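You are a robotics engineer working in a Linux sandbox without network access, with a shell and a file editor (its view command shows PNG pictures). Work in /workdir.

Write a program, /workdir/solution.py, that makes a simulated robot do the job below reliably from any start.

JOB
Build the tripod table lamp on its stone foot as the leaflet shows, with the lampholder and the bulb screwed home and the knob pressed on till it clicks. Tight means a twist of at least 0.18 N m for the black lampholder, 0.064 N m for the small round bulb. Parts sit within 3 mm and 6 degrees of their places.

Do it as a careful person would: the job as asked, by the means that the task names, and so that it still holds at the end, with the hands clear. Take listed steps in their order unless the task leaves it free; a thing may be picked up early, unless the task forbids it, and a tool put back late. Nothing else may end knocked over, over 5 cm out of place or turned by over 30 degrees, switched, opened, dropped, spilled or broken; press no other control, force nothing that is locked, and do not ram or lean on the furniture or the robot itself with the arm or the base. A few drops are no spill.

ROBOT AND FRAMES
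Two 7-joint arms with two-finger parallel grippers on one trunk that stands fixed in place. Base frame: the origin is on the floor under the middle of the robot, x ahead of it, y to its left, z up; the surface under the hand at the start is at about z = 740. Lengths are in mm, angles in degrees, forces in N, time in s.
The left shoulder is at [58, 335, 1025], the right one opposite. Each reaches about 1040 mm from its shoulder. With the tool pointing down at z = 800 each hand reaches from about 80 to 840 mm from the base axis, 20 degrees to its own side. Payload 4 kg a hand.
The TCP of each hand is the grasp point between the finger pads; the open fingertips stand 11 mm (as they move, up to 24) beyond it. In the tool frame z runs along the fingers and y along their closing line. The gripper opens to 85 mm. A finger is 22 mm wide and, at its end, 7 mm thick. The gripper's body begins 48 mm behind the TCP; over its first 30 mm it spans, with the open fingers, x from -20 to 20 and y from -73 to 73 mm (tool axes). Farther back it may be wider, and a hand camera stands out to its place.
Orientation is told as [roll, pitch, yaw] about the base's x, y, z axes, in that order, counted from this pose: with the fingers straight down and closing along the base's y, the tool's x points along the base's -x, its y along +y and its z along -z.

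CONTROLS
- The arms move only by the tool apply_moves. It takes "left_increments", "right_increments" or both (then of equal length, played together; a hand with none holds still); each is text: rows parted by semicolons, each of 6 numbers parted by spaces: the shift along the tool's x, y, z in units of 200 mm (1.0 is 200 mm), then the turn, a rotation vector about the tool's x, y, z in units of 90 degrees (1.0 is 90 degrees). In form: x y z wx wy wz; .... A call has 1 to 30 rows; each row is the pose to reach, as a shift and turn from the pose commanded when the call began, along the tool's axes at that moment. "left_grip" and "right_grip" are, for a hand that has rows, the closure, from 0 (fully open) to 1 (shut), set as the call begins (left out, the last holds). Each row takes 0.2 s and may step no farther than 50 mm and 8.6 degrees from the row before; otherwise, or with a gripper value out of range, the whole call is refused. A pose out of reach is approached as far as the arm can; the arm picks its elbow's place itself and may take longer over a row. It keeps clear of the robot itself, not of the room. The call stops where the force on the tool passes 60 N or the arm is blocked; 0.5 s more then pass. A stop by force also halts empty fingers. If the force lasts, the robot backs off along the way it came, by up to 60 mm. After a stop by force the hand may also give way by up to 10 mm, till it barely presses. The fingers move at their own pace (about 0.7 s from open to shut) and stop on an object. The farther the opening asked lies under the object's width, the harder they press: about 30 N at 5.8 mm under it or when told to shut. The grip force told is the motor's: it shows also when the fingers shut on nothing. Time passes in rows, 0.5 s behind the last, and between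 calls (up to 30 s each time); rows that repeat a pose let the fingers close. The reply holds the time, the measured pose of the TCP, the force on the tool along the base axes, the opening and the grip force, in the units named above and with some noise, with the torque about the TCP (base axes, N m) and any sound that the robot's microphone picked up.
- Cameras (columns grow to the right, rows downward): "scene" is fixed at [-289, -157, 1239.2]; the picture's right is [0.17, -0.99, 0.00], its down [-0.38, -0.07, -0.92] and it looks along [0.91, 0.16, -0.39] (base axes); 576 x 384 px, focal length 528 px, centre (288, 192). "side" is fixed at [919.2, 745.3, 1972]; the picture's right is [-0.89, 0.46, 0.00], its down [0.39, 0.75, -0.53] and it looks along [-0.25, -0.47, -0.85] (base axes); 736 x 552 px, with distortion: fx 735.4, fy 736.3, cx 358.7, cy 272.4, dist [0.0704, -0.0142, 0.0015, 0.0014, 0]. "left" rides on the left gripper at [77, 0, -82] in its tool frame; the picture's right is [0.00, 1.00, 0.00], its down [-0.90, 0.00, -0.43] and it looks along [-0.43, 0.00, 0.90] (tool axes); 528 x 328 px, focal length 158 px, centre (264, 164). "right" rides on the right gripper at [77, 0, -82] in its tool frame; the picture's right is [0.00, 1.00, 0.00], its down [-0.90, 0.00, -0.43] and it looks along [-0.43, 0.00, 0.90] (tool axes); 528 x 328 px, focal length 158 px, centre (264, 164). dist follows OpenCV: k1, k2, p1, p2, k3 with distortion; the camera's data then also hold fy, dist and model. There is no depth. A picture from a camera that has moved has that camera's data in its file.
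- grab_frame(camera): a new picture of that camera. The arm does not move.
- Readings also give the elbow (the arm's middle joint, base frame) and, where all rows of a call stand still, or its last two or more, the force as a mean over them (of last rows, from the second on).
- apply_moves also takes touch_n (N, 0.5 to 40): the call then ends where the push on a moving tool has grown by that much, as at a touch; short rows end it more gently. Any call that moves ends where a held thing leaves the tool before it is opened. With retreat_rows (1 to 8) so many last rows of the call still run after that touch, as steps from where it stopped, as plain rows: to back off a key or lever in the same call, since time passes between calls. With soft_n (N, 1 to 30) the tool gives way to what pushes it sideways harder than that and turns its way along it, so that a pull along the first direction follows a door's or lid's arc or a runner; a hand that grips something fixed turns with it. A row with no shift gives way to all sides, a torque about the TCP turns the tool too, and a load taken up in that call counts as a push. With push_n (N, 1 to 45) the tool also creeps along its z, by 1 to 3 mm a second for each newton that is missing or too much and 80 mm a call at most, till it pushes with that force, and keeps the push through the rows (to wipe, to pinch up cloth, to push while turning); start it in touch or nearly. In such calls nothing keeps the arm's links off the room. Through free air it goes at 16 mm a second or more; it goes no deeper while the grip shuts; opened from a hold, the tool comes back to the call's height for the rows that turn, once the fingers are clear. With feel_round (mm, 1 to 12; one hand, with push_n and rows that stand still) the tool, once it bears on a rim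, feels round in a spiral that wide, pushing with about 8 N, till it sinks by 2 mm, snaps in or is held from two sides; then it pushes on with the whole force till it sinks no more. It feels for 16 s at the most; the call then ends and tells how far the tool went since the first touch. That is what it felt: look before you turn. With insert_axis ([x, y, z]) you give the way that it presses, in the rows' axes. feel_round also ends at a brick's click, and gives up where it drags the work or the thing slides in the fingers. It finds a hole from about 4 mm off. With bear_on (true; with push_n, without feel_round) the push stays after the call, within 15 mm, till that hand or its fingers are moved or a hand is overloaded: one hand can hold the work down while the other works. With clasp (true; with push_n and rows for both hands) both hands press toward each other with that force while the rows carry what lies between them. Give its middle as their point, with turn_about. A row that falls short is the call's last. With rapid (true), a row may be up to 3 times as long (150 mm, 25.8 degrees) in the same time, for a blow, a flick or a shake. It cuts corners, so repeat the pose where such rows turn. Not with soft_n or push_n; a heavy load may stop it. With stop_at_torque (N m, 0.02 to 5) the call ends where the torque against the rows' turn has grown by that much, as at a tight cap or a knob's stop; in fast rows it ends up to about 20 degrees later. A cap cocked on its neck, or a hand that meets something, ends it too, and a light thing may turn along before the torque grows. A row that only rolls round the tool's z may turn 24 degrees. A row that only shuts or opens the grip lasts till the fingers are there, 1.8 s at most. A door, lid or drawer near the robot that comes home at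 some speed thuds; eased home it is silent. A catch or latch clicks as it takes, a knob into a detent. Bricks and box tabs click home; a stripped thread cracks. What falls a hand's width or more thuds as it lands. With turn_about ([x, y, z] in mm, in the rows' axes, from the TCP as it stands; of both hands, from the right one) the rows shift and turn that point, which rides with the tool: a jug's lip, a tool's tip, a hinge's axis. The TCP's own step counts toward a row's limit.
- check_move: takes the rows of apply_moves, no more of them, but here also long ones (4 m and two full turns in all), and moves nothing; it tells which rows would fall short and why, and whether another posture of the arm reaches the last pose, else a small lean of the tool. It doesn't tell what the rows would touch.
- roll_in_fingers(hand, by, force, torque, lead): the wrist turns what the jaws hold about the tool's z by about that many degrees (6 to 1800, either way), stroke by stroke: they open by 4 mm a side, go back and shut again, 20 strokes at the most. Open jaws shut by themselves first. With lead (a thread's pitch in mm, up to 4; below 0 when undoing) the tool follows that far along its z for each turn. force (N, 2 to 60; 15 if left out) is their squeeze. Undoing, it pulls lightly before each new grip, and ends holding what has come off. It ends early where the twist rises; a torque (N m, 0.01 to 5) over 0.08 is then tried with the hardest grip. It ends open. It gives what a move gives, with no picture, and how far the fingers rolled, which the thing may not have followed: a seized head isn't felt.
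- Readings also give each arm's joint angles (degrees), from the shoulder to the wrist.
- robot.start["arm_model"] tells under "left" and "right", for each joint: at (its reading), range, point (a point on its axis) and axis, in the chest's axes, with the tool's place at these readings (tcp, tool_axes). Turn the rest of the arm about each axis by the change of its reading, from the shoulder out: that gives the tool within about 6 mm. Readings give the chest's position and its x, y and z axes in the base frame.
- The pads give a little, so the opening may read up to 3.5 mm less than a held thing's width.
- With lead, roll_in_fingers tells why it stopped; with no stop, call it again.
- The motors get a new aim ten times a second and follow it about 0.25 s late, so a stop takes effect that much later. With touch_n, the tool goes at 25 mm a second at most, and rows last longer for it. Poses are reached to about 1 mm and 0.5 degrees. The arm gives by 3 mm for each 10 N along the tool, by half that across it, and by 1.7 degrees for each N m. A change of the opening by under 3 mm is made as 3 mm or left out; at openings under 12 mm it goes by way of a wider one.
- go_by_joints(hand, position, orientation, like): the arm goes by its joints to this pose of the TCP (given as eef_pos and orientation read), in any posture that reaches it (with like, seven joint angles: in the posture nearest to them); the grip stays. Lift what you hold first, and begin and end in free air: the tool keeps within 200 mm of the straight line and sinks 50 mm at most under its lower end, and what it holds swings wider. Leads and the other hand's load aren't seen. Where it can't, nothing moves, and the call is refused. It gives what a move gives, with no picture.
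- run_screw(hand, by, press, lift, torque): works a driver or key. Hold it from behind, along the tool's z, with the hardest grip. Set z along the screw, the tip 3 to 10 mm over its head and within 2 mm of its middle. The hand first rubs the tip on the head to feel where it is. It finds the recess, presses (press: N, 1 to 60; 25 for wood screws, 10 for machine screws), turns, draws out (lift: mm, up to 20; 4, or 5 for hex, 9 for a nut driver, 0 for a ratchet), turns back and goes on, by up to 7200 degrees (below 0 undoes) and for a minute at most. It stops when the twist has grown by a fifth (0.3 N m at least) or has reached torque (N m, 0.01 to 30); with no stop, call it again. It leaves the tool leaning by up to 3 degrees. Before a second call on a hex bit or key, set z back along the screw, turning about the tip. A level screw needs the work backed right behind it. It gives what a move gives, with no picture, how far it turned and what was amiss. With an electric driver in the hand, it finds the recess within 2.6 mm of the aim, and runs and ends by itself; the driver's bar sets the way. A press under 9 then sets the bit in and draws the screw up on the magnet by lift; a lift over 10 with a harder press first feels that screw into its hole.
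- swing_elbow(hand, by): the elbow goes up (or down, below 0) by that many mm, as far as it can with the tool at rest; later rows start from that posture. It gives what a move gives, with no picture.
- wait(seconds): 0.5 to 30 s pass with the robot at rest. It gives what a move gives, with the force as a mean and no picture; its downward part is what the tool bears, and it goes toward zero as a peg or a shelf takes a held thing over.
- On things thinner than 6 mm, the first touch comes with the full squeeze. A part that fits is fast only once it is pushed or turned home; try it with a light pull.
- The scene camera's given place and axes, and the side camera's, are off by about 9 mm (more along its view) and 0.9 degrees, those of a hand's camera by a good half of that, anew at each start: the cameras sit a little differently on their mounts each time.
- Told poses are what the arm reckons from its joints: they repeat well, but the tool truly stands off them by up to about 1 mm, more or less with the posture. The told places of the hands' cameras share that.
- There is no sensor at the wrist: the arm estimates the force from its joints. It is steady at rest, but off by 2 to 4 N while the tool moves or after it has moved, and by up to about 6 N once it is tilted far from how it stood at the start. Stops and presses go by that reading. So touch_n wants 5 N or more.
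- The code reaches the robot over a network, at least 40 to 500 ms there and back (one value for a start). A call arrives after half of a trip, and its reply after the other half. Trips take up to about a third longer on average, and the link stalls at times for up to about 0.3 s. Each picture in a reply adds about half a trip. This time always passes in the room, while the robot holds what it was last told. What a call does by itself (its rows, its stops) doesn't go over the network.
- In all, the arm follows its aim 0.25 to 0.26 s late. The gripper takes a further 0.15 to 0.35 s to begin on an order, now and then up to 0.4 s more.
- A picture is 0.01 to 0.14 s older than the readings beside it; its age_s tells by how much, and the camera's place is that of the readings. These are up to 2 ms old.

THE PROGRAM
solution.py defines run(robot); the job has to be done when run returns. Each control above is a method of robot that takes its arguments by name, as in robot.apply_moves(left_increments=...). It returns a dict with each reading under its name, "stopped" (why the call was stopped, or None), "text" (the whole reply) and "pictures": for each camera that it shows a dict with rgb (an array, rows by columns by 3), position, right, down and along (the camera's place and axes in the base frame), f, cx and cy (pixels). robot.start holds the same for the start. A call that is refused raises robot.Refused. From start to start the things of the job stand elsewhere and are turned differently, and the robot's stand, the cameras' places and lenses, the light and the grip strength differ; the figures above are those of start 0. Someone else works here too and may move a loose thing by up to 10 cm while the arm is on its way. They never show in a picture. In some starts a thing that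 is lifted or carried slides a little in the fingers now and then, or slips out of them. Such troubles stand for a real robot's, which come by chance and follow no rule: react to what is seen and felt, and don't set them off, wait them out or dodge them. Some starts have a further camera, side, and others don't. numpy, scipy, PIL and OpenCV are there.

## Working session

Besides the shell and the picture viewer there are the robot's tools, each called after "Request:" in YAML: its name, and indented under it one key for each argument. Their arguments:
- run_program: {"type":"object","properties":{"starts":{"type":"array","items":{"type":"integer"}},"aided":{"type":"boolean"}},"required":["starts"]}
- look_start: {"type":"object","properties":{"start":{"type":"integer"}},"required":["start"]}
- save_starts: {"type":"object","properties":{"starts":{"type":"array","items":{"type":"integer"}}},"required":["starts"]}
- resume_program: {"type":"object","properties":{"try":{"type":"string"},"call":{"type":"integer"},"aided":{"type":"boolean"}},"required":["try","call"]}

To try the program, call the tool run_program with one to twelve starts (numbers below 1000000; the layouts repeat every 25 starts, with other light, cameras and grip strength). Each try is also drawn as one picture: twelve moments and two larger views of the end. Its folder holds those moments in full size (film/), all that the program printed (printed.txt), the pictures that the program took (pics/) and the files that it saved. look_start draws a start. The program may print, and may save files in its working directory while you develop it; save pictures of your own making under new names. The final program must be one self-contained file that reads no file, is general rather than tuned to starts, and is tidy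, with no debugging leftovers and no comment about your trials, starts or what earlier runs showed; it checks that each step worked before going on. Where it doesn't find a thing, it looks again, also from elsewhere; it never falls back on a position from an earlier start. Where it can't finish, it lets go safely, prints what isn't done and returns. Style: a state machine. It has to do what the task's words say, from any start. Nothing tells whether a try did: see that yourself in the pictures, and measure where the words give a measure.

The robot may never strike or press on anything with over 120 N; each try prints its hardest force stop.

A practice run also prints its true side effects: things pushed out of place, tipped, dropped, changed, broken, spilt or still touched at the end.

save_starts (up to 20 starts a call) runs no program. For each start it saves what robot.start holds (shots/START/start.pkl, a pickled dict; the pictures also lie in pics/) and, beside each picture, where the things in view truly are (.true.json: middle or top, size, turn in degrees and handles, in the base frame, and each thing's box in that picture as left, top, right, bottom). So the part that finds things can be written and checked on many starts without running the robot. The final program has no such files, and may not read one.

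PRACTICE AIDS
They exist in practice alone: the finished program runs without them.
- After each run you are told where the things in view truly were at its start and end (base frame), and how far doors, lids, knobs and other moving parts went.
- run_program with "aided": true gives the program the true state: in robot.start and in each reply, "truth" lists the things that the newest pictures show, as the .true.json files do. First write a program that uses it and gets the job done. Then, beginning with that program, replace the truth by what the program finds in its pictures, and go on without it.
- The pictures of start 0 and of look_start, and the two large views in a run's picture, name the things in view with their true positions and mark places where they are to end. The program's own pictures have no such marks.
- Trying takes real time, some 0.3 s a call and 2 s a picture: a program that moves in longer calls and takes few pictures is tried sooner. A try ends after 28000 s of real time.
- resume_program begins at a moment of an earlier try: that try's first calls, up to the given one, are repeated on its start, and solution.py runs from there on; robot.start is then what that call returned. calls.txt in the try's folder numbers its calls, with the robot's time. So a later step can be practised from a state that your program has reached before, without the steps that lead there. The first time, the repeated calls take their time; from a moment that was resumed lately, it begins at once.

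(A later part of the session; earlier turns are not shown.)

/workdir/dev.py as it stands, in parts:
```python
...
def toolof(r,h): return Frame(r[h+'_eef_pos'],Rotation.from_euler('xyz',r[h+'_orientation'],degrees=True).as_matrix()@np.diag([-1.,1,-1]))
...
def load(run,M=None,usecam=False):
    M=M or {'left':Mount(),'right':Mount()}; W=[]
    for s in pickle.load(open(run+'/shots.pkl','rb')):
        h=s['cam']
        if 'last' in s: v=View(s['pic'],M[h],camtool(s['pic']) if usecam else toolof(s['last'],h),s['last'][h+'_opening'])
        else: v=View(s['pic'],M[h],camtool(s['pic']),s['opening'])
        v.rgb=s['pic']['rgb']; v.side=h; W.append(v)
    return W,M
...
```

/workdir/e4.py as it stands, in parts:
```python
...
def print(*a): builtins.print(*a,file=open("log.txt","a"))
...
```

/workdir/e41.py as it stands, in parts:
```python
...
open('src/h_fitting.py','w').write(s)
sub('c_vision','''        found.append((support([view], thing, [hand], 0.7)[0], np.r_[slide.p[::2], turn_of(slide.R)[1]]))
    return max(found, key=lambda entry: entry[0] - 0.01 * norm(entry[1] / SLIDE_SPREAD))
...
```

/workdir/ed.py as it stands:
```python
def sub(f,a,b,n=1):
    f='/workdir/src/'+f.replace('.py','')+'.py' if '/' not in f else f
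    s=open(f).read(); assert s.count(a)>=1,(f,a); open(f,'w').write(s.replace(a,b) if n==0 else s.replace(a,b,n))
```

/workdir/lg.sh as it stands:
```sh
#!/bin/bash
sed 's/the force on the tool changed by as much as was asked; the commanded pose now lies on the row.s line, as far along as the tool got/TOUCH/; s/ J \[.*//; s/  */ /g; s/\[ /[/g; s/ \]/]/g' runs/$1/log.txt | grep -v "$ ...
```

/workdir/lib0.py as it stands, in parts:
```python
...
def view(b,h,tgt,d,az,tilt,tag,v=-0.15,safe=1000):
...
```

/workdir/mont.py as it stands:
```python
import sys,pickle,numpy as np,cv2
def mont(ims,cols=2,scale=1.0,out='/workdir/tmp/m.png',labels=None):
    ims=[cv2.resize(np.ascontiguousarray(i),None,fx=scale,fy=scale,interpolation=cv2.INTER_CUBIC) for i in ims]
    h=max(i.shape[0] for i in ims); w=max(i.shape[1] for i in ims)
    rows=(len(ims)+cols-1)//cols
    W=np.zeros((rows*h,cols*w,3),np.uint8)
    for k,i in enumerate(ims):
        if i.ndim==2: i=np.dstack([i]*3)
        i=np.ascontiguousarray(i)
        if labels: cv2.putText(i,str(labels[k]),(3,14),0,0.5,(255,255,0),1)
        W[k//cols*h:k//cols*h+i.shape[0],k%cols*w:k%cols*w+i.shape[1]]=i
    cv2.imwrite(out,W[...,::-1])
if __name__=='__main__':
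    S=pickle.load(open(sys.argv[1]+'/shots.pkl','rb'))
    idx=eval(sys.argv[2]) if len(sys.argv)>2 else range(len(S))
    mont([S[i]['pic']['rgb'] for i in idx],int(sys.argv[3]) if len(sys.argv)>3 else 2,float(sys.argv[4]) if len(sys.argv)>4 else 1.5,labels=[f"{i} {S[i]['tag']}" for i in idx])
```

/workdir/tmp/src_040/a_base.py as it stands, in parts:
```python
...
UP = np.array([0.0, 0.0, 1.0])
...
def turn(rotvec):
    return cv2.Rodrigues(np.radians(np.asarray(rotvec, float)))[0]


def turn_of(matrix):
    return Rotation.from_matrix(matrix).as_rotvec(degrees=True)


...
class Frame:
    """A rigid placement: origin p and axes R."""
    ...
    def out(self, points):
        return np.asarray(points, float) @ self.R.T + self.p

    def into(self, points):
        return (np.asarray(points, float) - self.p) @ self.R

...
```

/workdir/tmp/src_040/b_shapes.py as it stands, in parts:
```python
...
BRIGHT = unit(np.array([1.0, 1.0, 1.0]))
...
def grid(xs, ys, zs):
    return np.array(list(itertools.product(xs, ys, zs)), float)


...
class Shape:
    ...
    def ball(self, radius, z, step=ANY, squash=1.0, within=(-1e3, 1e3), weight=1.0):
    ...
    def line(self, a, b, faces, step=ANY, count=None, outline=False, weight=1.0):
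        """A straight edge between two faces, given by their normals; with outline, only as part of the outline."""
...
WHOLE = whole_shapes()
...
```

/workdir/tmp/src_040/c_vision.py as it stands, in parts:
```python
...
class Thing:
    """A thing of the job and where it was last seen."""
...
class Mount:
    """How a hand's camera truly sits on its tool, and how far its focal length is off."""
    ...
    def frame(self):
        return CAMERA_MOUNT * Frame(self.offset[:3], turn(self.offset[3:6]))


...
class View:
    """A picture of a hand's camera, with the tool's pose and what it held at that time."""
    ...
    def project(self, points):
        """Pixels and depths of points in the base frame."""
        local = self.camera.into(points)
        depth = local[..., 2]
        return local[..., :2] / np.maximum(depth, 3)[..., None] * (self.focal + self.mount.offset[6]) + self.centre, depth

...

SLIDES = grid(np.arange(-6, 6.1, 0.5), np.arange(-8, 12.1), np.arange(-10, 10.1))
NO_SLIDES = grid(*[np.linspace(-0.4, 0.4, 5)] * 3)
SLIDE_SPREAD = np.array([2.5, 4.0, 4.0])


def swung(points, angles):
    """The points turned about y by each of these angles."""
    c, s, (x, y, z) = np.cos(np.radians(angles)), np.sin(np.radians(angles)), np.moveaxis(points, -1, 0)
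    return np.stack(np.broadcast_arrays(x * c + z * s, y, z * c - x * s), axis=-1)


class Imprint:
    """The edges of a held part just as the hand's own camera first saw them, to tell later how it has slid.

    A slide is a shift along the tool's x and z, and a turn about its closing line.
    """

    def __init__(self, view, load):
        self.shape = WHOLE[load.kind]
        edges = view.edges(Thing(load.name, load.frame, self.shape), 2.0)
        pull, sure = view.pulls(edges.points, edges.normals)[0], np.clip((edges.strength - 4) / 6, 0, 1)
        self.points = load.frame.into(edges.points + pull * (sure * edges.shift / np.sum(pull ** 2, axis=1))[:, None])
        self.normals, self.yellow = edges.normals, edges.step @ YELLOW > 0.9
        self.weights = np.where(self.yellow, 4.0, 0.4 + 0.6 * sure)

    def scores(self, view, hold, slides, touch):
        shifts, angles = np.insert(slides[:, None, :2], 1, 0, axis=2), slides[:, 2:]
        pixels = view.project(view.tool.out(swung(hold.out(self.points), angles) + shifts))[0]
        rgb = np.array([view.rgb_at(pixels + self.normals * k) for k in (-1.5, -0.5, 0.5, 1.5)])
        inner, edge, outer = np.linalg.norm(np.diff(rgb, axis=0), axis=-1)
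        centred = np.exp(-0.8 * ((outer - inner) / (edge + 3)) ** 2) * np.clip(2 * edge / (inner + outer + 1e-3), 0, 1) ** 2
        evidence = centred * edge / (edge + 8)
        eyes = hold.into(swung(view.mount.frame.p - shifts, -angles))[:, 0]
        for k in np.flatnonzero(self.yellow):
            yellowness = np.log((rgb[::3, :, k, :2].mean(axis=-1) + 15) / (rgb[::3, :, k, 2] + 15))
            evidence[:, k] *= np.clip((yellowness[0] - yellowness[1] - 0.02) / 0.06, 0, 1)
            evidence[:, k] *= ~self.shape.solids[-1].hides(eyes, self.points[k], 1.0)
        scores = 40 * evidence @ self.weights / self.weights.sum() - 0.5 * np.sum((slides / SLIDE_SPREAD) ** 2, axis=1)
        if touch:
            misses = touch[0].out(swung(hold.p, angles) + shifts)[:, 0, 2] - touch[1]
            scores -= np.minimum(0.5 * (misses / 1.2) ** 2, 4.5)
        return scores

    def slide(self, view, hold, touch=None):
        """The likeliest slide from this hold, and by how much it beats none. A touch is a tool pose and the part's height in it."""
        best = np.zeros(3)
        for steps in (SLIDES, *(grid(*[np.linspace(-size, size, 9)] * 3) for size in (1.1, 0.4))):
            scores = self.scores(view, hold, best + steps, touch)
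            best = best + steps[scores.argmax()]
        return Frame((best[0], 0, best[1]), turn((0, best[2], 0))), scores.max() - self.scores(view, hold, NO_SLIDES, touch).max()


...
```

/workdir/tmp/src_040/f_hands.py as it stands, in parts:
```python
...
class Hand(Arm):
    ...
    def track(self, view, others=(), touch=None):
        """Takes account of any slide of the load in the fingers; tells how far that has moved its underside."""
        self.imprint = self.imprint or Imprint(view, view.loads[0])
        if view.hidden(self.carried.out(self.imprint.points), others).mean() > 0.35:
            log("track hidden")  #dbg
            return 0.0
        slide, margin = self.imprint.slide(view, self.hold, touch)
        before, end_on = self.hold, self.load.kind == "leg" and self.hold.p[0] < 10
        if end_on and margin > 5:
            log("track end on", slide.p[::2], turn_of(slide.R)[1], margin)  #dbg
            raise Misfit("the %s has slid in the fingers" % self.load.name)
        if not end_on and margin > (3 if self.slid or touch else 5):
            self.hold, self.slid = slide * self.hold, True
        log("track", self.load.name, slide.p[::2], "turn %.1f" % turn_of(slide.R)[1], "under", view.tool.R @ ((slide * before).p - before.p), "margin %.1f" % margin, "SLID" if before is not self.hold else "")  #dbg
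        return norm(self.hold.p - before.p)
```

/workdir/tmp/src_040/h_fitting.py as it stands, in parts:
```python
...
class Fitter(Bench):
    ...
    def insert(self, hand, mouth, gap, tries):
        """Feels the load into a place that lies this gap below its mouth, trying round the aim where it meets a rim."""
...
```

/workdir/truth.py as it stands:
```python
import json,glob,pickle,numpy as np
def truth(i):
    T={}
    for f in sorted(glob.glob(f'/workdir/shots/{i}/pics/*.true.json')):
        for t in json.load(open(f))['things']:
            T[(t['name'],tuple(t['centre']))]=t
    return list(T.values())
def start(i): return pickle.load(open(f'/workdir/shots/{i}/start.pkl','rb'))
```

```bash
cd /workdir && cat src/b_shapes.py
```

```text
# ---------------------------------------------------------------- shapes

ANY = np.zeros(3)
BRIGHT = unit(np.array([1.0, 1.0, 1.0]))
DARK = -BRIGHT
YELLOW = unit(np.array([0.6, 0.2, -0.8]))


def circle(radius, z, count, centre=(0.0, 0.0)):
    a = (np.arange(count) + 0.5) * 2 * np.pi / count
    return np.column_stack([centre[0] + radius * np.cos(a), centre[1] + radius * np.sin(a), np.full(count, float(z))])


def grid(xs, ys, zs):
    return np.array(list(itertools.product(xs, ys, zs)), float)


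def between(a, b, count, margin=0.12):
    a, b = np.asarray(a, float), np.asarray(b, float)
    return a + (b - a) * np.linspace(margin, 1 - margin, count)[:, None]


class Solid:
    """A convex body, for hiding and clearance tests."""

    def __init__(self, corners):
        hull = ConvexHull(corners)
        self.corners = hull.points[hull.vertices]
        self.triangles = hull.points[hull.simplices]
        self.planes = np.unique(np.round(hull.equations, 4), axis=0)
        self.middle = self.corners.mean(axis=0)
        self.extent = np.linalg.norm(self.corners - self.middle, axis=1).max()

    def moved(self, frame):
        solid = copy.copy(self)
        solid.corners, solid.triangles, solid.middle = frame.out(self.corners), frame.out(self.triangles), frame.out(self.middle)
        normals = self.planes[:, :3] @ frame.R.T
        solid.planes = np.column_stack([normals, self.planes[:, 3] - normals @ frame.p])
        return solid

    def distance(self, points):
        return (points @ self.planes[:, :3].T + self.planes[:, 3]).max(axis=-1)

    def hides(self, points, eye, margin):
        start = points @ self.planes[:, :3].T + self.planes[:, 3] - margin
        rate = (eye - points) @ self.planes[:, :3].T
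        cross = -start / np.where(np.abs(rate) < 1e-9, 1e-9, rate)
        return np.where(rate < 0, cross, 0).max(axis=1).clip(0) < np.where(rate >= 0, cross, 1).min(axis=1).clip(None, 1)

    def skin(self, spacing):
        points = []
        for a, b, c in self.triangles:
            n = int(np.ceil(max(norm(b - a), norm(c - a), norm(c - b)) / spacing))
            i, j = np.mgrid[:n + 1, :n + 1].reshape(2, -1) / n
            points.append((a + i[:, None] * (b - a) + j[:, None] * (c - a))[i + j < 1.001])
        points = np.vstack([self.corners] + points)
        return points[np.unique(np.round(points / (spacing * 0.7)), axis=0, return_index=True)[1]]


def drum(radius, low, high, centre=(0.0, 0.0)):
    return Solid(np.vstack([circle(radius, low, 16, centre), circle(radius, high, 16, centre)]))


def slab(outline, half_width):
    """An (x, z) outline drawn out to both sides in y."""
    return Solid([(x, y, z) for x, z in outline for y in (-half_width, half_width)])


class Shape:
    """What a thing looks like: its edges, patches of colour and solids, about the middle of its underside.

    An edge is a function of the eye's place that gives points, their tangents, the way out of the
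    thing, and the step in colour from outside to inside where that is known.
    """

    def __init__(self, radius, height):
        self.radius, self.height = radius, height
        self.edges, self.patches, self.solids = [], [], []
        self.cloud = np.zeros((0, 3))

    @property
    def middle(self):
        return (self.cloud.min(axis=0) + self.cloud.max(axis=0)) / 2

    @property
    def flip(self):
        """The turn that swaps its ends."""
        return Frame(self.middle * (2, 0, 2), turn((0, 180, 0)))

    def laid(self, axes):
        """Its frame, so turned, about the point of the table under its middle."""
        frame = Frame(-axes @ self.middle, axes)
        return frame.shifted(-UP * frame.out(self.cloud)[:, 2].min())

    def solid(self, solid, spacing=5.0):
        self.solids.append(solid)
        self.cloud = np.vstack([self.cloud, solid.skin(spacing)])
        return self

    def patch(self, colour, points, weight=1.0):
        """Points that have this colour, or with a weight below 0 that have not."""
        self.patches.append((colour, np.asarray(points, float), weight))
        return self

    def rim(self, radius, z, step=ANY, faces=1, hole=False, centre=(0.0, 0.0), weight=1.0):
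        points = circle(radius, z, int(np.clip(radius * 1.6, 12, 56)), centre)
        radial = unit(points - (*centre, z))

        def edge(eye):
            facing, toward = (eye[2] - z) * faces > 0, np.sum(unit(eye - points) * radial, axis=1)
            seen = np.full(len(points), facing) if hole else (toward < 0.04) | (toward > 0.25) if facing else toward > 0.04
            return points[seen], np.cross(UP, radial[seen]), radial[seen], step
        self.edges.append((edge, weight))
        return self

    def bore(self, radius, low, high):
        """The lower end of a bore, as far as it shows through the upper."""
        points = circle(radius, low, 40)
        radial = unit(points - UP * low)

        def edge(eye):
            through = points + (eye - points) * (high - low) / max(eye[2] - low, 1)
            seen = (np.hypot(through[:, 0], through[:, 1]) < radius - 1) & (eye[2] > high)
            return points[seen], np.cross(UP, radial[seen]), radial[seen], ANY
        self.edges.append((edge, 1.0))
        return self

    def wall(self, radius, low, high, step=ANY, centre=(0.0, 0.0), weight=1.0):
        heights = between([0, 0, low], [0, 0, high], int(np.clip((high - low) / 4, 3, 14)))

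        def edge(eye):
            to_eye = eye[:2] - centre
            steep = norm(to_eye) < max(1.5 * radius, 0.15 * abs(eye[2] - high))
            half = np.degrees(np.arccos(min(1.0, radius / (norm(to_eye) + 1e-9))))
            out = np.repeat([heading(bearing(to_eye) + s * half) for s in (-1, 1)], len(heights), axis=0)
            points = np.tile(heights, (2, 1)) + out * radius + (*centre, 0)
            seen = np.full(len(out), not steep)
            return points[seen], np.tile(UP, (seen.sum(), 1)), out[seen], step
        self.edges.append((edge, weight))
        return self

    def ball(self, radius, z, step=ANY, squash=1.0, within=(-1e3, 1e3), weight=1.0):
        scale = np.array([1, 1, squash])

        def edge(eye):
            to_eye = (eye - UP * z) / scale
            along, share = unit(to_eye), min(0.9, radius / norm(to_eye))
            a = unit(np.cross(along, (0.6, 0.8, 0.001)))
            out = circle(1, 0, 32) @ np.array([a, np.cross(along, a), along])
            points = (out * np.sqrt(1 - share ** 2) + along * share) * radius * scale + UP * z
            seen = (points[:, 2] > within[0]) & (points[:, 2] < within[1])
            return points[seen], unit(np.cross(along, out) * scale)[seen], out[seen], step
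        self.edges.append((edge, weight))
        return self

    def line(self, a, b, faces, step=ANY, count=None, outline=False, weight=1.0):
        """A straight edge between two faces, given by their normals; with outline, only as part of the outline."""
        a, b, faces = np.array(a, float), np.array(b, float), np.array(faces, float)
        points = between(a, b, count or int(np.clip(norm(b - a) / 5, 2, 12)), max(0.1, min(0.3, 3 / norm(b - a))))

        def edge(eye):
            facing = unit(eye - points.mean(axis=0)) @ faces.T
            seen = facing.max() > 0.05 and not (outline and facing.min() > 0.0)
            n = len(points) * bool(seen)
            return points[:n], np.tile(unit(b - a), (n, 1)), np.tile(unit(faces.sum(axis=0)), (n, 1)), step
        self.edges.append((edge, weight))
        return self

    def oblong(self, frame, half_x, half_y, step=ANY, count=None, weight=1.0):
        corners = frame.out([(half_x, half_y, 0), (-half_x, half_y, 0), (-half_x, -half_y, 0), (half_x, -half_y, 0)])
        for a, b in zip(corners, np.roll(corners, -1, axis=0)):
            out = unit((a + b) / 2 - frame.p)
            self.line(a, b, [out + 0.01 * UP, 0.02 * out + 0.1 * UP], step, count, weight=weight)
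        return self

    def include(self, other, frame, colours=1.0):
        """Takes in another shape that stands at this frame."""
        def moved(edge):
            def moved_edge(eye):
                points, tangents, outward, step = edge(frame.into(eye))
                return frame.out(points), tangents @ frame.R.T, outward @ frame.R.T, step
            return moved_edge
        self.edges = self.edges + [(moved(edge), weight) for edge, weight in other.edges]
        self.patches += [(colour, frame.out(points), weight * colours) for colour, points, weight in other.patches if colours]
        self.solids += [solid.moved(frame) for solid in other.solids]
        return self

    def outline(self, eye):
        found = [(*edge(eye), weight) for edge, weight in self.edges]
        found = [(p, t, o, np.tile(s, (len(p), 1)), np.full(len(p), w)) for p, t, o, s, w in found]
        return [np.concatenate(column) for column in zip(*found)]


FOOT_TOP, ROD_TOP, ROD_RADIUS = 22.0, 170.0, 4.0
SOCKET_OUT, SOCKET_DEPTH, SOCKET_ANGLES = 51.0, 14.0, (60.0, 180.0, 300.0)
SHAFT_OUT, SHAFT_TOP = 46.0, 34.0
BOARD_TOP, RACK_TOP = 18.0, 22.0
LEG_HALF = 5.0
LEG_OUTLINE = np.array([(6, 0), (6, 18), (-35, 99), (-35, 114), (-47, 114), (-47, 98), (-6, 17), (-6, 0)], float)
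LEG_CORNERS = np.insert(LEG_OUTLINE, 1, 0, axis=1)
LEG_SIDES = np.roll(LEG_CORNERS, -1, axis=0) - LEG_CORNERS
LEG_NORMALS = unit(np.cross((0, 1, 0), LEG_SIDES))
LEG_ROLL = Frame((0, 0, 17.5), turn(180 * unit(np.array([-41.0, 0, 81])))) * Frame((0, 0, -17.5))
RING_RADIUS = 31.0
RACK_SLOTS = {"leg %d" % (i + 1): Frame((20.8, y, 7.8), turn((0, -2.87, 0))) for i, y in enumerate((-42, 0, 42))}
BOARD_SLOTS = {"bulb": Frame((60, 32, 6)), "holder": Frame((0, 32, BOARD_TOP)), "cover": Frame((-60, 32, BOARD_TOP)),
               "knob": Frame((60, -32, BOARD_TOP)), "sleeve": Frame((0, -32, BOARD_TOP)), "bead": Frame((-60, -32, BOARD_TOP))}
TRAYS = {"rack": RACK_SLOTS, "board": BOARD_SLOTS}


def foot_shape():
    s = Shape(70, ROD_TOP).rim(69.5, FOOT_TOP - 2, weight=0.25).rim(69.8, 1.8, faces=-1, weight=0.25).wall(3.66, 30, 150, YELLOW)
    s.wall(3.9, 157, 168)
    for angle in SOCKET_ANGLES:
        s.oblong(standing(*heading(angle)[:2] * SOCKET_OUT, FOOT_TOP, angle), 6.1, 5.1, DARK, 3, 2.0)
    s.patch("stone", np.vstack([circle(63, FOOT_TOP, 16), circle(32, FOOT_TOP, 8)]))
    s.patch("stone", circle(82, 8, 16), -1)
    return s.solid(drum(70, 0, FOOT_TOP), 8).solid(drum(ROD_RADIUS, FOOT_TOP, ROD_TOP), 4)


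def leg_shape():
    s = Shape(6, 114)
    for k in range(1, 6):
        a, side, normal = LEG_CORNERS[k], LEG_SIDES[k], LEG_NORMALS[k]
        for y in (np.array([0, -1.0, 0]), np.array([0, 1.0, 0])):
            s.line(a + y * LEG_HALF, a + side + y * LEG_HALF, [normal, y], count=3 if k == 3 else None, outline=k != 3)
        if k in (3, 4):
            s.line(a - (0, LEG_HALF, 0), a + (0, LEG_HALF, 0), LEG_NORMALS[[k - 1, k]], count=4, weight=0.5)
    s.patch("oak", between((0, 0, 18), (-41, 0, 98), 8))
    s.patch("oak", np.vstack([between((0, y, 18), (-41, y, 98), 4) for y in (-21, 21)]), -0.5)
    for piece in ((0, 1, 6, 7), (1, 2, 5, 6), (2, 3, 4, 5)):
        s.solid(slab(LEG_OUTLINE[list(piece)], LEG_HALF), 4)
    return s


def tray_shape(half_x, half_y, top):
    s = Shape(np.hypot(half_x, half_y), top).oblong(standing(0, 0, top), half_x, half_y)
    for weight, out in ((1, -8), (-1, 12)):
        x, y = half_x + out, half_y + out
        s.patch("wood", np.vstack([grid(np.linspace(-x, x, 5), (-y, y), [top]), grid((-x, x), (-y / 2, 0, y / 2), [top])]), weight)
    return s.solid(Solid(grid((-half_x, half_x), (-half_y, half_y), (0, top))), 8)


def round_shape(radius, height, colour, step=ANY):
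    s = Shape(radius, height).rim(radius, height, step).rim(radius, 0.5, faces=-1).wall(radius, 0, height)
    s.patch(colour, circle(radius + 7, height / 2, 12), -0.7)
    return s.solid(drum(radius, 0, height), 4 if radius < 25 else 6)


def shade_shape():
    s = Shape(75, 95).rim(74.6, 94.2, weight=0.4).rim(RING_RADIUS, 93, BRIGHT, hole=True).rim(19.8, 93, DARK, hole=True)
    s.patch("white", circle(25.5, 93, 12), 0.5).patch("navy", circle(71, 85, 20)).patch("navy", circle(105, 45, 20), -0.5)
    s.patch("white", circle(48, 93, 12), -0.3)
    for angle in SOCKET_ANGLES:
        for side in (-1, 1):
            ends = standing(0, 0, 0, angle).out([(x, 1.5 * side, 91.5) for x in (33, 73)])
            s.line(*ends, [heading(angle + 90 * side) + UP, heading(angle + 90 * side) - 0.5 * UP], BRIGHT, weight=0.5)
    for angle in range(0, 360, 20):
        s.solid(Solid([heading(angle + a) * r + UP * z for a in (0, 20) for r in (73, 75.5) for z in (0, 95)]), 8)
    return s.solid(drum(RING_RADIUS, 82, 93), 8)


def leaflet_shape():
    """The leaflet stands on its lower edge, along y, and leans back toward -x."""
    def face(along, up):
        return np.array([(-u * 0.5, a, u * 0.866) for a in along for u in up])
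    s = Shape(230, 265)
    s.patch("white", np.vstack([face(np.linspace(-200, 200, 11), [9]), face((-200, 200), (50, 100, 150, 200, 250))]))
    s.patch("white", np.vstack([grid([14], np.linspace(-200, 200, 11), [0]), face((-226, 226), (15, 50, 100))]), -1)
    s.line((0, -210, 0), (0, 210, 0), [(1, 0, 0.5), (1, 0, -0.5)], BRIGHT)
    for y in (-1, 1):
        s.line((0, 210 * y, 0), (-152, 210 * y, 264), [(0.87, 0, 0.5), (-0.87, y, -0.5)], BRIGHT)
    return s.solid(slab([(0, 0), (-153, 265), (-193, 0)], 210), 12)


def make_shapes():
    shapes = {"foot": foot_shape(), "leg": leg_shape(), "shade": shade_shape(), "leaflet": leaflet_shape(),
              "board": tray_shape(90, 62.5, BOARD_TOP), "rack": tray_shape(42.5, 62.5, RACK_TOP)}
    shapes["collar"] = round_shape(20.2, 15.8, "brass").rim(4.6, 15.2, DARK, hole=True, weight=3).patch("brass", circle(13, 16, 12))
    shapes["collar"].patch("brass", circle(0.5, 16, 2), -0.2)
    shapes["cup"] = round_shape(30.9, 12.1, "brass").rim(4.8, 1.8, -YELLOW, hole=True, weight=4).patch("brass", circle(26, 11, 16))
    shapes["cup"].patch("brass", circle(13, 3, 6), 0.3)
    shapes["tube"] = Shape(28, 92).rim(28, 91.7, BRIGHT).rim(25, 91.7, DARK, hole=True).wall(28, 5, 92).rim(28, 0, faces=-1)
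    shapes["tube"].bore(25, 0, 92)
    shapes["tube"].patch("white", circle(26.3, 92, 20)).patch("white", circle(16, 92, 8), -0.4)
    shapes["tube"].patch("opal", circle(12, 50, 8), 0.5).patch("opal", circle(70, 45, 12), -0.5).solid(drum(28, 0, 92), 6)
    shapes["knob"] = round_shape(10.9, 14.2, "black", DARK).patch("black", circle(5, 16, 6))
    shapes["holder"] = round_shape(12.7, 34, "black").patch("black", np.vstack([circle(10, 34, 8), circle(4, 15, 4)]))
    shapes["sleeve"] = round_shape(7.2, 15.7, "brass").rim(4.5, 16, DARK, hole=True).patch("brass", circle(6, 15, 8))
    shapes["cover"] = round_shape(16.5, 32, "cream", BRIGHT).rim(13.7, 32, DARK, hole=True).patch("cream", circle(15, 32, 12))
    shapes["bead"] = Shape(13, 16).ball(12.9, 8.4, ANY, 0.75, (0, 16)).rim(4.5, 16, DARK, hole=True)
    shapes["bead"].patch("walnut", circle(9, 14, 10)).patch("walnut", circle(19, 8, 12), -0.7).solid(drum(13, 0, 16), 4)
    shapes["bulb"] = Shape(20, 67).ball(20, 47, BRIGHT, 1.0, (36, 70)).patch("white", circle(11, 50, 10))
    shapes["bulb"].patch("white", circle(31, 47, 12), -0.7).solid(drum(7, 0, 18), 4)
    for profile in (((8, 18), (13, 31)), ((13, 32), (18, 38), (20, 47), (17, 58), (7, 66))):
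        shapes["bulb"].solid(Solid(np.vstack([circle(radius, z, 14) for radius, z in profile])), 4)
    shapes["shaft"] = Shape(3, 12).rim(3, SHAFT_TOP, centre=(SHAFT_OUT, 0)).wall(3, FOOT_TOP, SHAFT_TOP, centre=(SHAFT_OUT, 0))
    return shapes


def whole_shapes():
    """The shapes with those edges too that show only while a part is off its place."""
    more = {name: Shape(0, 0).bore(*bore) for name, bore in
            (("cover", (13.7, 0, 32)), ("bead", (4.5, 0, 16)), ("sleeve", (4.5, 0, 16)), ("shade", (73.5, 0, 95)))}
    more["bulb"], more["leg"] = Shape(0, 0).rim(6.2, 1.5, faces=-1).wall(6.3, 1, 16), Shape(0, 0)
    for radius, z in ((9.3, 21), (10.4, 24), (11.5, 27)):
        more["bulb"].wall(radius, z - 0.7, z + 0.7, BRIGHT)
    for name, radius in (("bead", 4.5), ("sleeve", 4.5), ("cover", 13.7), ("tube", 25), ("knob", 3.6), ("holder", 4.5), ("cup", 4.8)):
        more.setdefault(name, Shape(0, 0)).rim(radius, 0, DARK, faces=-1, hole=True)
    more["collar"] = Shape(0, 0).rim(18, 0, faces=-1, hole=True).rim(4.6, 13, -YELLOW, faces=-1, hole=True)
    more["holder"].rim(7.3, 34, DARK, hole=True)
    for k in (0, 1, 5, 7):
        corner, across = LEG_CORNERS[k], (0, LEG_HALF, 0)
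        more["leg"].line(corner - across, corner + across, LEG_NORMALS[[k - 1, k]], ANY if k == 5 else YELLOW, 5, outline=True)
    for k, y in itertools.product((0, 6, 7), np.array([(0, -1.0, 0), (0, 1.0, 0)])):
        corner = LEG_CORNERS[k] + y * LEG_HALF
        more["leg"].line(corner, corner + LEG_SIDES[k], [LEG_NORMALS[k], y], count=4, outline=True)
    return {name: copy.copy(shape).include(more.get(name, Shape(0, 0)), Frame()) for name, shape in SHAPES.items()}


def end_shapes():
    """The edges by which the two ends of a part differ."""
    ends = {"bulb": WHOLE["bulb"], "shade": WHOLE["shade"], "leg": Shape(0, 0)}
    for name, openings in (("knob", [(3.6, 0, -1)]), ("holder", [(4.5, 0, -1), (7.3, 34, 1)]),
                           ("collar", [(18, 0, -1), (4.6, 13, -1), (4.6, 15.2, 1)]), ("cup", [(4.8, 0, -1), (4.8, 1.8, 1), (29, 12.1, 1)])):
        ends[name] = Shape(0, 0)
        for radius, z, faces in openings:
            ends[name].rim(radius, z, DARK if name in ("knob", "holder") else ANY, faces, hole=True)
    for k, y in itertools.product(range(8), np.array([(0, -1.0, 0), (0, 1.0, 0)])):
        corner = LEG_CORNERS[k] + y * LEG_HALF
        ends["leg"].line(corner, corner + LEG_SIDES[k], [LEG_NORMALS[k], y], count=16 if k in (1, 5) else 6, outline=True)
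        ends["leg"].line(corner, LEG_CORNERS[k], LEG_NORMALS[[k - 1, k]], count=3 * (k in (0, 3, 4, 7)) or 1, outline=True)
    return ends


def resting(kind, colour, rotvec):
    """How a part looks that rests in this turn, about the point of the table under its middle; and its own frame in that."""
    whole = WHOLE[kind]
    frame = whole.laid(turn(rotvec))
    cloud = frame.out(whole.cloud)
    shape = Shape(whole.radius, cloud[:, 2].max()).include(whole, frame, 0)
    if kind == "leg":
        core = frame.out(np.vstack([between((0, 0, 18), (-41, 0, 98), 8, 0), grid([0], [0], (3, 10)), grid([-41], [0], (105, 111))]))
    elif any(rotvec) or kind == "bulb":
        core = shape.solids[-1].middle + (shape.solids[-1].corners - shape.solids[-1].middle) / 2
    else:
        core = next(points for _, points, weight in whole.patches if weight > 0)
    around = grid(np.arange(-90, 91, 3), np.arange(-90, 91, 3), [shape.height / 2])
    around = around[np.abs(cKDTree(cloud[:, :2]).query(around[:, :2])[0] - 9) < 1.5]
    around, outline = around[::len(around) // 17], shape.outline(UP * 900)[0]
    shape.patch(colour, core).patch("edge", outline[::len(outline) // 24 + 1])
    return shape.patch(colour, around, -0.6).patch("edge", around, -0.3), frame


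SHAPES = make_shapes()
WHOLE = whole_shapes()
ENDS = end_shapes()
LYING, UPSIDE_DOWN = (0, 90, 0), (180, 0, 0)
# Each part upright, and then in the ways that it can lie on a level top.
RESTS = {kind: [resting(kind, colour, rotvec) for rotvec in ((0, 0, 0), *turns)] for kind, colour, *turns in (
    ("knob", "black", LYING, UPSIDE_DOWN), ("collar", "brass", LYING, UPSIDE_DOWN), ("bead", "walnut", LYING),
    ("sleeve", "brass", LYING), ("cup", "brass", LYING, UPSIDE_DOWN), ("holder", "black", LYING, UPSIDE_DOWN),
    ("cover", "cream", LYING), ("tube", "opal", LYING), ("shade", "white"), ("bulb", "opal", (0, 74, 0)),
    ("leg", "tan", (90, 0, 0), (-90, 0, 0), (0, -67, 0)))}
EITHER_WAY_UP = ("bead", "sleeve", "cover", "tube")


# ---------------------------------------------------------------- the hand

PAD_HALF, PAD_LENGTH, PAD_THICK = 11.0, 37.5, 7.0
CAMERA_MOUNT = Frame((77, 0, -81.5), np.array([[0, 1, 0], [-0.9026, 0, -0.4305], [-0.4305, 0, 0.9026]]).T)
HAND_BODY = [Solid(grid((-20, 20), (-40, 40), (-80, -50))), drum(42, -140, -78), drum(52, -360, -140),
             Solid(grid((48, 108), (-25, 25), (-122, -70))), Solid(grid((-60, 95), (-48, 48), (-200, -120)))]
BODY_CORNERS = np.vstack([solid.corners for solid in HAND_BODY])
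HANDS = {}


def finger_tip(opening):
    """How far the fingertips stand beyond the TCP."""
    return 10.8 + 0.94 * (np.sqrt(57.1 ** 2 - (opening / 2 - 4.9) ** 2) - 43.0)


def finger_solids(opening):
    key = int(round(opening))
    if key not in HANDS:
        y, tip, shut = key / 2, finger_tip(key), 1 - key / 85
        pieces = [(PAD_HALF, [(y, tip), (y + PAD_THICK, tip), (y + PAD_THICK, tip - 40), (y, tip - 40)]),
                  (8.5, [(y + 6, tip - 4), (y + 13, tip - 9), (y + 16, tip - 40), (y + 6, tip - 40)]),
                  (14.0, [(y + 1.5, tip - 38), (y + 15, tip - 36), (y + 32, tip - 46), (y + 32, tip - 58), (y + 1.5, tip - 52)]),
                  (19.5, [(y + 1.5, tip - 52), (y + 30, tip - 52), (70 - 7 * shut, -88 + 26 * shut), (40, -95), (7, -78)])]
        HANDS[key] = [Solid([(x, side * a, b) for a, b in outline for x in (-half, half)])
                      for half, outline in pieces for side in (-1, 1)]
    return HANDS[key]


def pads_shape(opening):
    """The edges of the finger pads that stand out against the table."""
    s, tip = Shape(0, 0), finger_tip(opening)
    for side in (-1, 1):
        inner = side * opening / 2
        s.line((PAD_HALF, inner, tip), (-PAD_HALF, inner, tip), [(0, -side, 0), (0, 0, 1)], DARK, 6)
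        s.line((-PAD_HALF, inner, tip), (-PAD_HALF, inner, tip - PAD_LENGTH), [(0, -side, 0), (-1, 0, 0)], DARK, 8)
    return s


def hand_solids(opening):
    return finger_solids(opening) + HAND_BODY


def hand_skin(opening):
    key = ("skin", int(round(opening / 5)) * 5)
    if key not in HANDS:
        HANDS[key] = np.vstack([s.skin(8) for s in finger_solids(key[1])] + [s.skin(18) for s in HAND_BODY])
    return HANDS[key]
```

```bash
cd /workdir && grep -n "swung\|SLIDES" src/*.py && python3 - <<'E'
from ed import sub
sub('b_shapes','''def grid(xs, ys, zs):
    return np.array(list(itertools.product(xs, ys, zs)), float)''','''def grid(*axes):
    return np.array(list(itertools.product(*axes)), float)''')
sub('c_vision','''SLIDES = grid(np.arange(-6, 6.1, 0.5), np.arange(-8, 12.1), np.arange(-10, 10.1))
NO_SLIDES = grid(*[np.linspace(-0.4, 0.4, 5)] * 3)
SLIDE_SPREAD = np.array([2.5, 4.0, 4.0])


def swung(points, angles):
    """The points turned about y by each of these angles."""
    c, s, (x, y, z) = np.cos(np.radians(angles)), np.sin(np.radians(angles)), np.moveaxis(points, -1, 0)
    return np.stack(np.broadcast_arrays(x * c + z * s, y, z * c - x * s), axis=-1)
''','''SLIDES = grid(np.arange(-6, 6.1, 0.5), np.arange(-8, 12.1), [0], np.arange(-10, 10.1))
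ROLLS = grid([0], [0], np.arange(-14, 14.1), np.arange(-14, 14.1))
SLIDE_SPREAD = np.array([2.5, 4.0, 4.0, 4.0])
''')
sub('c_vision','''    A slide is a shift along the tool's x and z, and a turn about its closing line.
    """

    def __init__(self, view, load):
        self.shape = WHOLE[load.kind]
''','''    A slide is a shift along the tool's x and z, and a turn about its closing line. The round bulb can roll about x as well.
    """

    def __init__(self, view, load):
        self.shape, self.rolls = WHOLE[load.kind], load.kind == "bulb"
''')
sub('c_vision','''    def scores(self, view, hold, slides, touch):
        shifts, angles = np.insert(slides[:, None, :2], 1, 0, axis=2), slides[:, 2:]
        pixels = view.project(view.tool.out(swung(hold.out(self.points), angles) + shifts))[0]
''','''    def motions(self, hold, slides):
        """The shifts and the turning matrices of these slides."""
        turns = Rotation.from_rotvec(np.insert(slides[:, 2:], 2, 0, axis=1), degrees=True).as_matrix()
        pivot = hold.out(UP * GLOBE_MIDDLE) * self.rolls
        return np.insert(slides[:, :2], 1, 0, axis=1) + pivot - turns @ pivot, turns

    def scores(self, view, hold, slides, touch):
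        shifts, turns = self.motions(hold, slides)
        pixels = view.project(view.tool.out(hold.out(self.points) @ turns.swapaxes(1, 2) + shifts[:, None]))[0]
''')
sub('c_vision','''        eyes = hold.into(swung(view.mount.frame.p - shifts, -angles))[:, 0]
''','''        eyes = hold.into(np.einsum("sij,si->sj", turns, view.mount.frame.p - shifts))
''')
sub('c_vision','''            misses = touch[0].out(swung(hold.p, angles) + shifts)[:, 0, 2] - touch[1]
''','''            misses = touch[0].out(turns @ hold.p + shifts)[:, 2] - touch[1]
''')
sub('c_vision','''        best = np.zeros(3)
        for steps in (SLIDES, *(grid(*[np.linspace(-size, size, 9)] * 3) for size in (1.1, 0.4))):
            scores = self.scores(view, hold, best + steps, touch)
            best = best + steps[scores.argmax()]
        return Frame((best[0], 0, best[1]), turn((0, best[2], 0))), scores.max() - self.scores(view, hold, NO_SLIDES, touch).max()
''','''        best, fine = np.zeros(4), np.linspace(-1, 1, 9)
        near = grid(fine, fine, fine[::2] if self.rolls else [0], fine)
        for steps in (SLIDES, *[ROLLS] * self.rolls, 1.1 * near, 0.4 * near):
            scores = self.scores(view, hold, best + steps, touch)
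            best = best + steps[scores.argmax()]
        (shift,), (axes,) = self.motions(hold, best[None])
        return Frame(shift, axes), scores.max() - self.scores(view, hold, 0.4 * near, touch).max()
''')
sub('b_shapes','''RING_RADIUS = 31.0
''','''RING_RADIUS, GLOBE_MIDDLE = 31.0, 47.0
''')
sub('b_shapes','''.ball(20, 47, BRIGHT''','''.ball(20, GLOBE_MIDDLE, BRIGHT''')
sub('f_hands','''"turn %.1f" % turn_of(slide.R)[1], "under"''','''"turn", turn_of(slide.R)[:2], "under"''')
E
cat > q24.py <<'E'
from dev import *
kind=sys.argv[1]
for r in sys.argv[2:]:
    S=pickle.load(open(r+'/shots.pkl','rb'))
    idx=[i for i,s in enumerate(S) if s.get('load') and s['load'][0].split()[0]==kind]
    imp=None; last=-5
    for i in idx:
        s=S[i]; h=s['cam']; m=Mount(); m.offset=s['mount']; m.known=True
        tool=toolof(s['last'],h)
        if i!=last+1: hold=Frame(*s['load'][1:]); imp=None
        last=i
        ld=Thing(s['load'][0],tool*hold)
        v=View(s['pic'],m,tool,s['last'][h+'_opening'],ld)
        if imp is None: imp=Imprint(v,ld); print(r,i,'imprint',len(imp.points),'cap',(imp.points[:,2]<30).sum()); continue
        t=time.time(); sl,mg=imp.slide(v,hold)
        print('  ',i,s['tag'],'turn',turn_of(sl.R)[:2],'under',(sl*hold).p-hold.p,'margin %.1f'%mg,'%.1fs'%(time.time()-t))
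E
python3 q24.py bulb runs/040_start243
```

```text
src/c_vision.py:264:SLIDES = grid(np.arange(-6, 6.1, 0.5), np.arange(-8, 12.1), np.arange(-10, 10.1))
src/c_vision.py:265:NO_SLIDES = grid(*[np.linspace(-0.4, 0.4, 5)] * 3)
src/c_vision.py:269:def swung(points, angles):
src/c_vision.py:291:        pixels = view.project(view.tool.out(swung(hold.out(self.points), angles) + shifts))[0]
src/c_vision.py:296:        eyes = hold.into(swung(view.mount.frame.p - shifts, -angles))[:, 0]
src/c_vision.py:303:            misses = touch[0].out(swung(hold.p, angles) + shifts)[:, 0, 2] - touch[1]
src/c_vision.py:310:        for steps in (SLIDES, *(grid(*[np.linspace(-size, size, 9)] * 3) for size in (1.1, 0.4))):
src/c_vision.py:313:        return Frame((best[0], 0, best[1]), turn((0, best[2], 0))), scores.max() - self.scores(view, hold, NO_SLIDES, touch).max()
runs/040_start243 91 imprint 32 cap 8
   92 carry bulb turn [4.15 0.3 ] under [-1.03 -3.4   1.43] margin 3.0 0.2s
   93 carry bulb turn [4.45 0.65] under [-0.47 -3.65  1.03] margin 3.8 0.1s
   94 insert bulb turn [4.35 0.72] under [-0.48 -3.56  1.11] margin 3.1 0.1s
   95 insert bulb turn [ 4.55 -0.28] under [-1.4  -3.73  1.2 ] margin 6.0 0.1s
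   96 insert bulb turn [ 4.55 -0.65] under [-1.88 -3.73  1.37] margin 4.8 0.1s
   97 insert bulb turn [ 4.75 -1.1 ] under [-2.   -3.89  1.1 ] margin 3.0 0.1s
   98 insert bulb turn [ 4.55 -0.93] under [-2.31 -3.73  1.67] margin 3.9 0.1s
   99 insert bulb turn [ 4.65 -1.  ] under [-2.19 -3.81  1.59] margin 4.3 0.1s
   100 insert bulb turn [ 4.2 -0.8] under [-2.41 -3.44  1.99] margin 4.3 0.1s
   101 insert bulb turn [ 4.35 -0.85] under [-2.72 -3.56  2.36] margin 5.5 0.1s
   102 carry bulb turn [ 4.2  -1.45] under [-2.36 -3.44  0.93] margin 5.5 0.1s
   103 carry bulb turn [ 4.4  -1.08] under [-1.98 -3.61  0.95] margin 4.6 0.1s
   104 insert bulb turn [ 4.65 -1.2 ] under [-2.23 -3.81  1.26] margin 3.0 0.1s
   105 insert bulb turn [ 6.2 -1.9] under [-2.66 -5.08  0.9 ] margin 3.2 0.1s
   106 insert bulb turn [0.  8.9] under [ 7.47  0.   -0.87] margin 2.5 0.1s
   107 insert bulb turn [ 1. -1.] under [-2.32 -0.82  1.26] margin 3.8 0.1s
   108 insert bulb turn [ 0.8  -0.48] under [-1.79 -0.66  1.17] margin 2.3 0.1s
   109 insert bulb turn [ 4.4 -2.3] under [-2.88 -3.6   0.1 ] margin 3.5 0.1s
   110 insert bulb turn [ 1.4  -0.38] under [-1.81 -1.15  1.16] margin 2.7 0.1s
   111 insert bulb turn [1. 0.] under [-1.4  -0.82  0.79] margin 1.3 0.1s
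   112 insert bulb turn [-0.9  -1.38] under [-2.53  0.74  1.16] margin 3.1 0.1s
   113 insert bulb turn [0.2  1.55] under [-0.2  -0.16  1.18] margin 1.9 0.1s
   114 insert bulb turn [0.2  3.27] under [ 1.59 -0.16  0.85] margin 1.9 0.1s
   115 insert bulb turn [ 5.   -2.62] under [-3.8  -4.09  1.42] margin 4.5 0.1s
   116 insert bulb turn [0.2 0.1] under [-1.24 -0.16  0.92] margin 1.3 0.1s
   117 carry bulb turn [ 5.75 -2.32] under [-2.73 -4.71  0.17] margin 5.7 0.1s
   118 carry bulb turn [2.35 1.03] under [-0.36 -1.93  1.25] margin 1.7 0.1s
   119 insert bulb turn [0.  5.1] under [3.58 0.   0.01] margin 2.6 0.1s
   120 insert bulb turn [-2.2 -0.9] under [-1.31  1.8   0.21] margin 1.7 0.1s
   121 insert bulb turn [ 5.95 -2.27] under [-2.91 -4.87  0.53] margin 2.7 0.1s
   122 insert bulb turn [-1.9  -0.65] under [-1.18  1.56  0.35] margin 2.2 0.1s
   123 insert bulb turn [8.8  0.35] under [-0.61 -7.19  0.25] margin 3.2 0.1s
   124 insert bulb turn [ 7.4 -5.2] under [-5.07 -6.05  0.07] margin 3.1 0.1s
   125 insert bulb turn [-1.2   1.65] under [ 0.95  0.98 -0.23] margin 2.2 0.1s
   126 insert bulb turn [0.15 7.25] under [ 5.81 -0.12 -0.65] margin 2.2 0.1s
   127 insert bulb turn [0.35 3.  ] under [ 1.63 -0.29  0.58] margin 2.7 0.1s
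   128 insert bulb turn [ 6.75 -4.4 ] under [-4.47 -5.52  0.09] margin 1.3 0.1s
   129 insert bulb turn [-0.35  1.1 ] under [-0.12  0.29  0.84] margin 1.2 0.1s
   130 insert bulb turn [2.  2.8] under [ 1.67 -1.64  0.27] margin 3.7 0.1s
   131 insert bulb turn [ 7.   -4.72] under [-4.64 -5.72  0.04] margin 3.1 0.1s
   132 insert bulb turn [1.2 7.7] under [ 6.17 -0.98 -0.81] margin 1.6 0.1s
   133 insert bulb turn [ 5.   -2.07] under [-2.37 -4.1   0.04] margin 2.2 0.1s
   134 insert bulb turn [-0.45  0.9 ] under [-0.14  0.37  0.74] margin 2.1 0.1s
   135 insert bulb turn [4.   1.35] under [ 0.43 -3.28  0.32] margin 1.5 0.1s
   136 insert bulb turn [0.55 2.65] under [ 1.6  -0.45  0.1 ] margin 1.8 0.1s
runs/040_start243 144 imprint 24 cap 0
runs/040_start243 152 imprint 25 cap 2
runs/040_start243 160 imprint 30 cap 8
   161 carry bulb turn [-0.35 -0.1 ] under [-0.56  0.29  0.52] margin -0.0 0.1s
   162 carry bulb turn [ 0.8  -0.25] under [ 0.52 -0.66 -0.55] margin 1.2 0.1s
```

```bash
cd /workdir && python3 q24.py bulb $(ls -d runs/040_* runs/037_* runs/03[0-6]_* | grep -v 243) 2>&1 | grep -v imprint | awk '{print}' | sort -t'n' -k1 | awk '{for(i=1;i<=NF;i++) if($i=="margin" && $(i+1)>1.5) print}' | head -40; python3 q24.py bulb $(ls -d runs/040_* runs/037_* runs/03[0-6]_* | grep -v 243) 2>&1 | grep -c margin;  python3 q24.py leg runs/040_start227 | head -30; grep "track leg" runs/040_start227/log.txt | head -20
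```

```text
0
runs/040_start227 18 imprint 24 cap 5
   19 carry leg 1 turn [0.   1.83] under [ 1.1  -0.    3.25] margin 10.8 0.1s
   20 carry leg 1 turn [0.   7.55] under [11.11  0.   11.41] margin 10.7 0.1s
runs/040_start227 29 imprint 30 cap 5
   30 carry leg 1 turn [0.  0.1] under [ 0.63  0.   -0.75] margin 0.1 0.1s
   31 carry leg 1 turn [0. 0.] under [-0.9  0.   1.9] margin -0.8 0.1s
runs/040_start227 35 imprint 35 cap 13
   36 carry leg 2 turn [0. 1.] under [-0.55  0.   -0.14] margin 0.5 0.1s
   37 carry leg 2 turn [ 0.  -0.7] under [-0.35  0.   -1.19] margin -0.0 0.1s
runs/040_start227 41 imprint 24 cap 5
   42 carry leg 3 turn [0.  0.1] under [0.24 0.   0.  ] margin 0.0 0.1s
   43 carry leg 3 turn [0. 0.] under [-0.27  0.    0.28] margin -0.0 0.1s
   44 insert leg 3 turn [0. 2.] under [0.21 0.   0.56] margin 0.4 0.1s
   45 insert leg 3 turn [0.   1.73] under [0.6  0.   0.39] margin 1.2 0.1s
   46 insert leg 3 turn [0.  1.8] under [-0.22  0.    1.74] margin -1.8 0.1s
   47 insert leg 3 turn [0.  1.9] under [0.87 0.   0.49] margin 0.7 0.1s
   48 insert leg 3 turn [0.  1.9] under [0.04 0.   0.59] margin 0.7 0.1s
   49 insert leg 3 turn [0.   0.18] under [ 0.59  0.   -0.17] margin 0.0 0.1s
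[165|19] track leg 1 [ 0.2 -0.3] turn 0.1 under [0.15 0.19 0.31] margin 0.1 
[263|30] track leg 1 [-0.1  0.2] turn 0.0 under [-0.1 -0.  -0.2] margin 0.1 
[282|32] track leg 1 [-0.9  1.9] turn 0.0 under [-0.21 -0.04 -2.09] margin -0.8 
[312|36] track leg 2 [-0.18  0.1 ] turn 0.2 under [-0.05 -0.07  0.05] margin 0.1 
[328|38] track leg 2 [ 0.6 -1.9] turn -0.7 under [0.05 0.18 1.23] margin 0.0 
[357|42] track leg 3 [ 0.52 -1.33] turn -1.1 under [-1.1  -1.41  1.91] margin 1.0 
[371|44] track leg 3 [-0.28  0.27] turn 0.0 under [ 0.09 -0.1  -0.37] margin -0.0 
[379|45] track leg 3 [ 0.93 -1.12] turn 0.1 under [-0.34  0.4   1.38] margin 0.6 
[385|46] track leg 3 [-1.77 -1.35] turn 1.7 under [-0.46  0.54 -0.1 ] margin 1.3 
[392|47] track leg 3 [-1.62 -1.65] turn 2.0 under [-0.77  0.89  0.15] margin -2.2 
[399|48] track leg 3 [-1.7  -1.52] turn 1.9 under [-0.65  0.75  0.04] margin 0.8 
[405|49] track leg 3 [ 0.93 -1.03] turn 0.1 under [-0.37  0.43  1.29] margin 0.3 
[412|50] track leg 3 [ 0.25 -0.15] turn 0.2 under [-0.3   0.34  0.18] margin 0.2 
```

```bash
cd /workdir && ./lg.sh 040_start247 zzzz 190 | awk '/===== tube/{f=1} f' | grep -v "offset" | head -90
```

```text
[1297|104] ===== tube right 25.00 0.00 -1.18
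[1301|105] confirm tube [-1.53 -0.36 0.] -0.00 0.99 110
[1305|106] confirm tube [0.17 -0.04 0.] -0.00 0.95 108
[1308|106] grasp tube op 55.60 off [0.02 -0.24 0.13] [-0.04 0. 0.09]
[1311|107] track tube [0. 0.] turn 0.0 under [0. 0. 0.] margin 0.0 
[1319|108] confirm foot [0.06 -0.4 0.] -1.54 0.91 189
[1322|109] track tube [0.17 0.1] turn -0.2 under [-0.1 -0.04 -0.02] margin 0.1 
[1323|109] confirm foot [-0.05 0.08 0.] 0.34 0.84 54
[1340|109] try tube level 160.0 off [-0.2 0.27] F [0.3 3. 1.3]
[1344|110] confirm foot [-0.15 0.21 0.] 0.86 0.90 183
[1344|110] check tube [-0.08 0.36 -1.11] [0.21 -0.2 -0.] 0.95 86
[1344|110] ===== shade left 25.00 180.00 -1.86
[1354|111] confirm shade [0.63 0.89 0.] -0.03 0.99 184
[1358|112] confirm shade [0. 0.03 0.] -0.01 0.08 150
[1358|112] TROUBLE the shade is not where it was
[1390|117] examine shade 1.63 [525.86 -274.14 788.31] lean 0.3 axis [0. -0.01 1.]
[1390|117] ends [183.88 1.52]
[1390|117] ===== shade left 25.00 180.00 -2.49
[1395|118] confirm shade [0.18 -0.38 0.] 1.39 0.69 224
[1399|119] confirm shade [-0.02 0.17 0.] 0.20 0.74 191
[1404|119] TROUBLE the fingers are 0.0 mm apart on the shade
[1407|119] ===== shade left 25.00 180.00 -2.39
[1409|120] confirm shade [-3.5 -0.65 0.] 1.13 0.20 221
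[1409|120] TROUBLE the shade is not where it was
[1443|125] examine shade 1.82 [547.06 -282.03 787.5] lean 0.0 axis [0. 0. 1.]
[1444|125] ends [370.66 -30.23]
[1444|125] ===== shade left 25.00 180.00 -2.10
[1448|126] confirm shade [-0.23 0.04 0.] -0.03 0.91 224
[1452|127] confirm shade [-0.01 0.24 0.] 0.03 0.91 188
[1455|127] grasp shade op 62.00 off [0.49 0.06 0.48] [-0.08 0.1 -0.05]
[1458|128] track shade [0. 0.] turn 0.0 under [0. 0. 0.] margin 0.0 
[1463|129] confirm foot [0.89 -0.17 0.] -1.16 0.85 111
[1466|130] track shade [-0.1 0.] turn 0.1 under [0.06 -0.07 -0.04] margin 0.1 
[1466|130] confirm foot [0.06 0.03 0.] 1.24 0.91 44
[1478|130] try shade level 169.0 off [0.92 0.66] F [0.2 -0.8 0.5]
[1481|131] track shade [-0.1 0.1] turn 0.1 under [0.08 -0.1 -0.13] margin 0.1 
[1492|131] try shade level 165.6 off [-0.25 -0.23] F [0.8 -1.2 0.8]
[1496|132] track shade [1.95 0.55] turn -9.5 under [-9.5 11.82 1.21] margin 9.1 SLID
[1503|132] try shade level 168.5 off [0.93 0.33] F [0.2 -1.4 0.6]
[1507|133] track shade [0. 0.37] turn -0.3 under [-0.18 0.22 -0.33] margin 0.1 
[1514|133] try shade level 168.8 off [0.43 0.73] F [0.4 -0.3 0.3]
[1518|134] track shade [0.1 0.37] turn -0.4 under [-0.24 0.3 -0.28] margin 0.2 
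[1528|134] try shade level 161.0 off [1.98 -1.89] F [-1.2 -1.4 6.]
[1533|135] confirm foot [1.39 -1.32 0.] -0.13 0.54 240
[1533|135] check shade [-0.87 -0.03 -0.86] [-0.03 0.54 0.01] 0.85 147
[1537|135] END []
```

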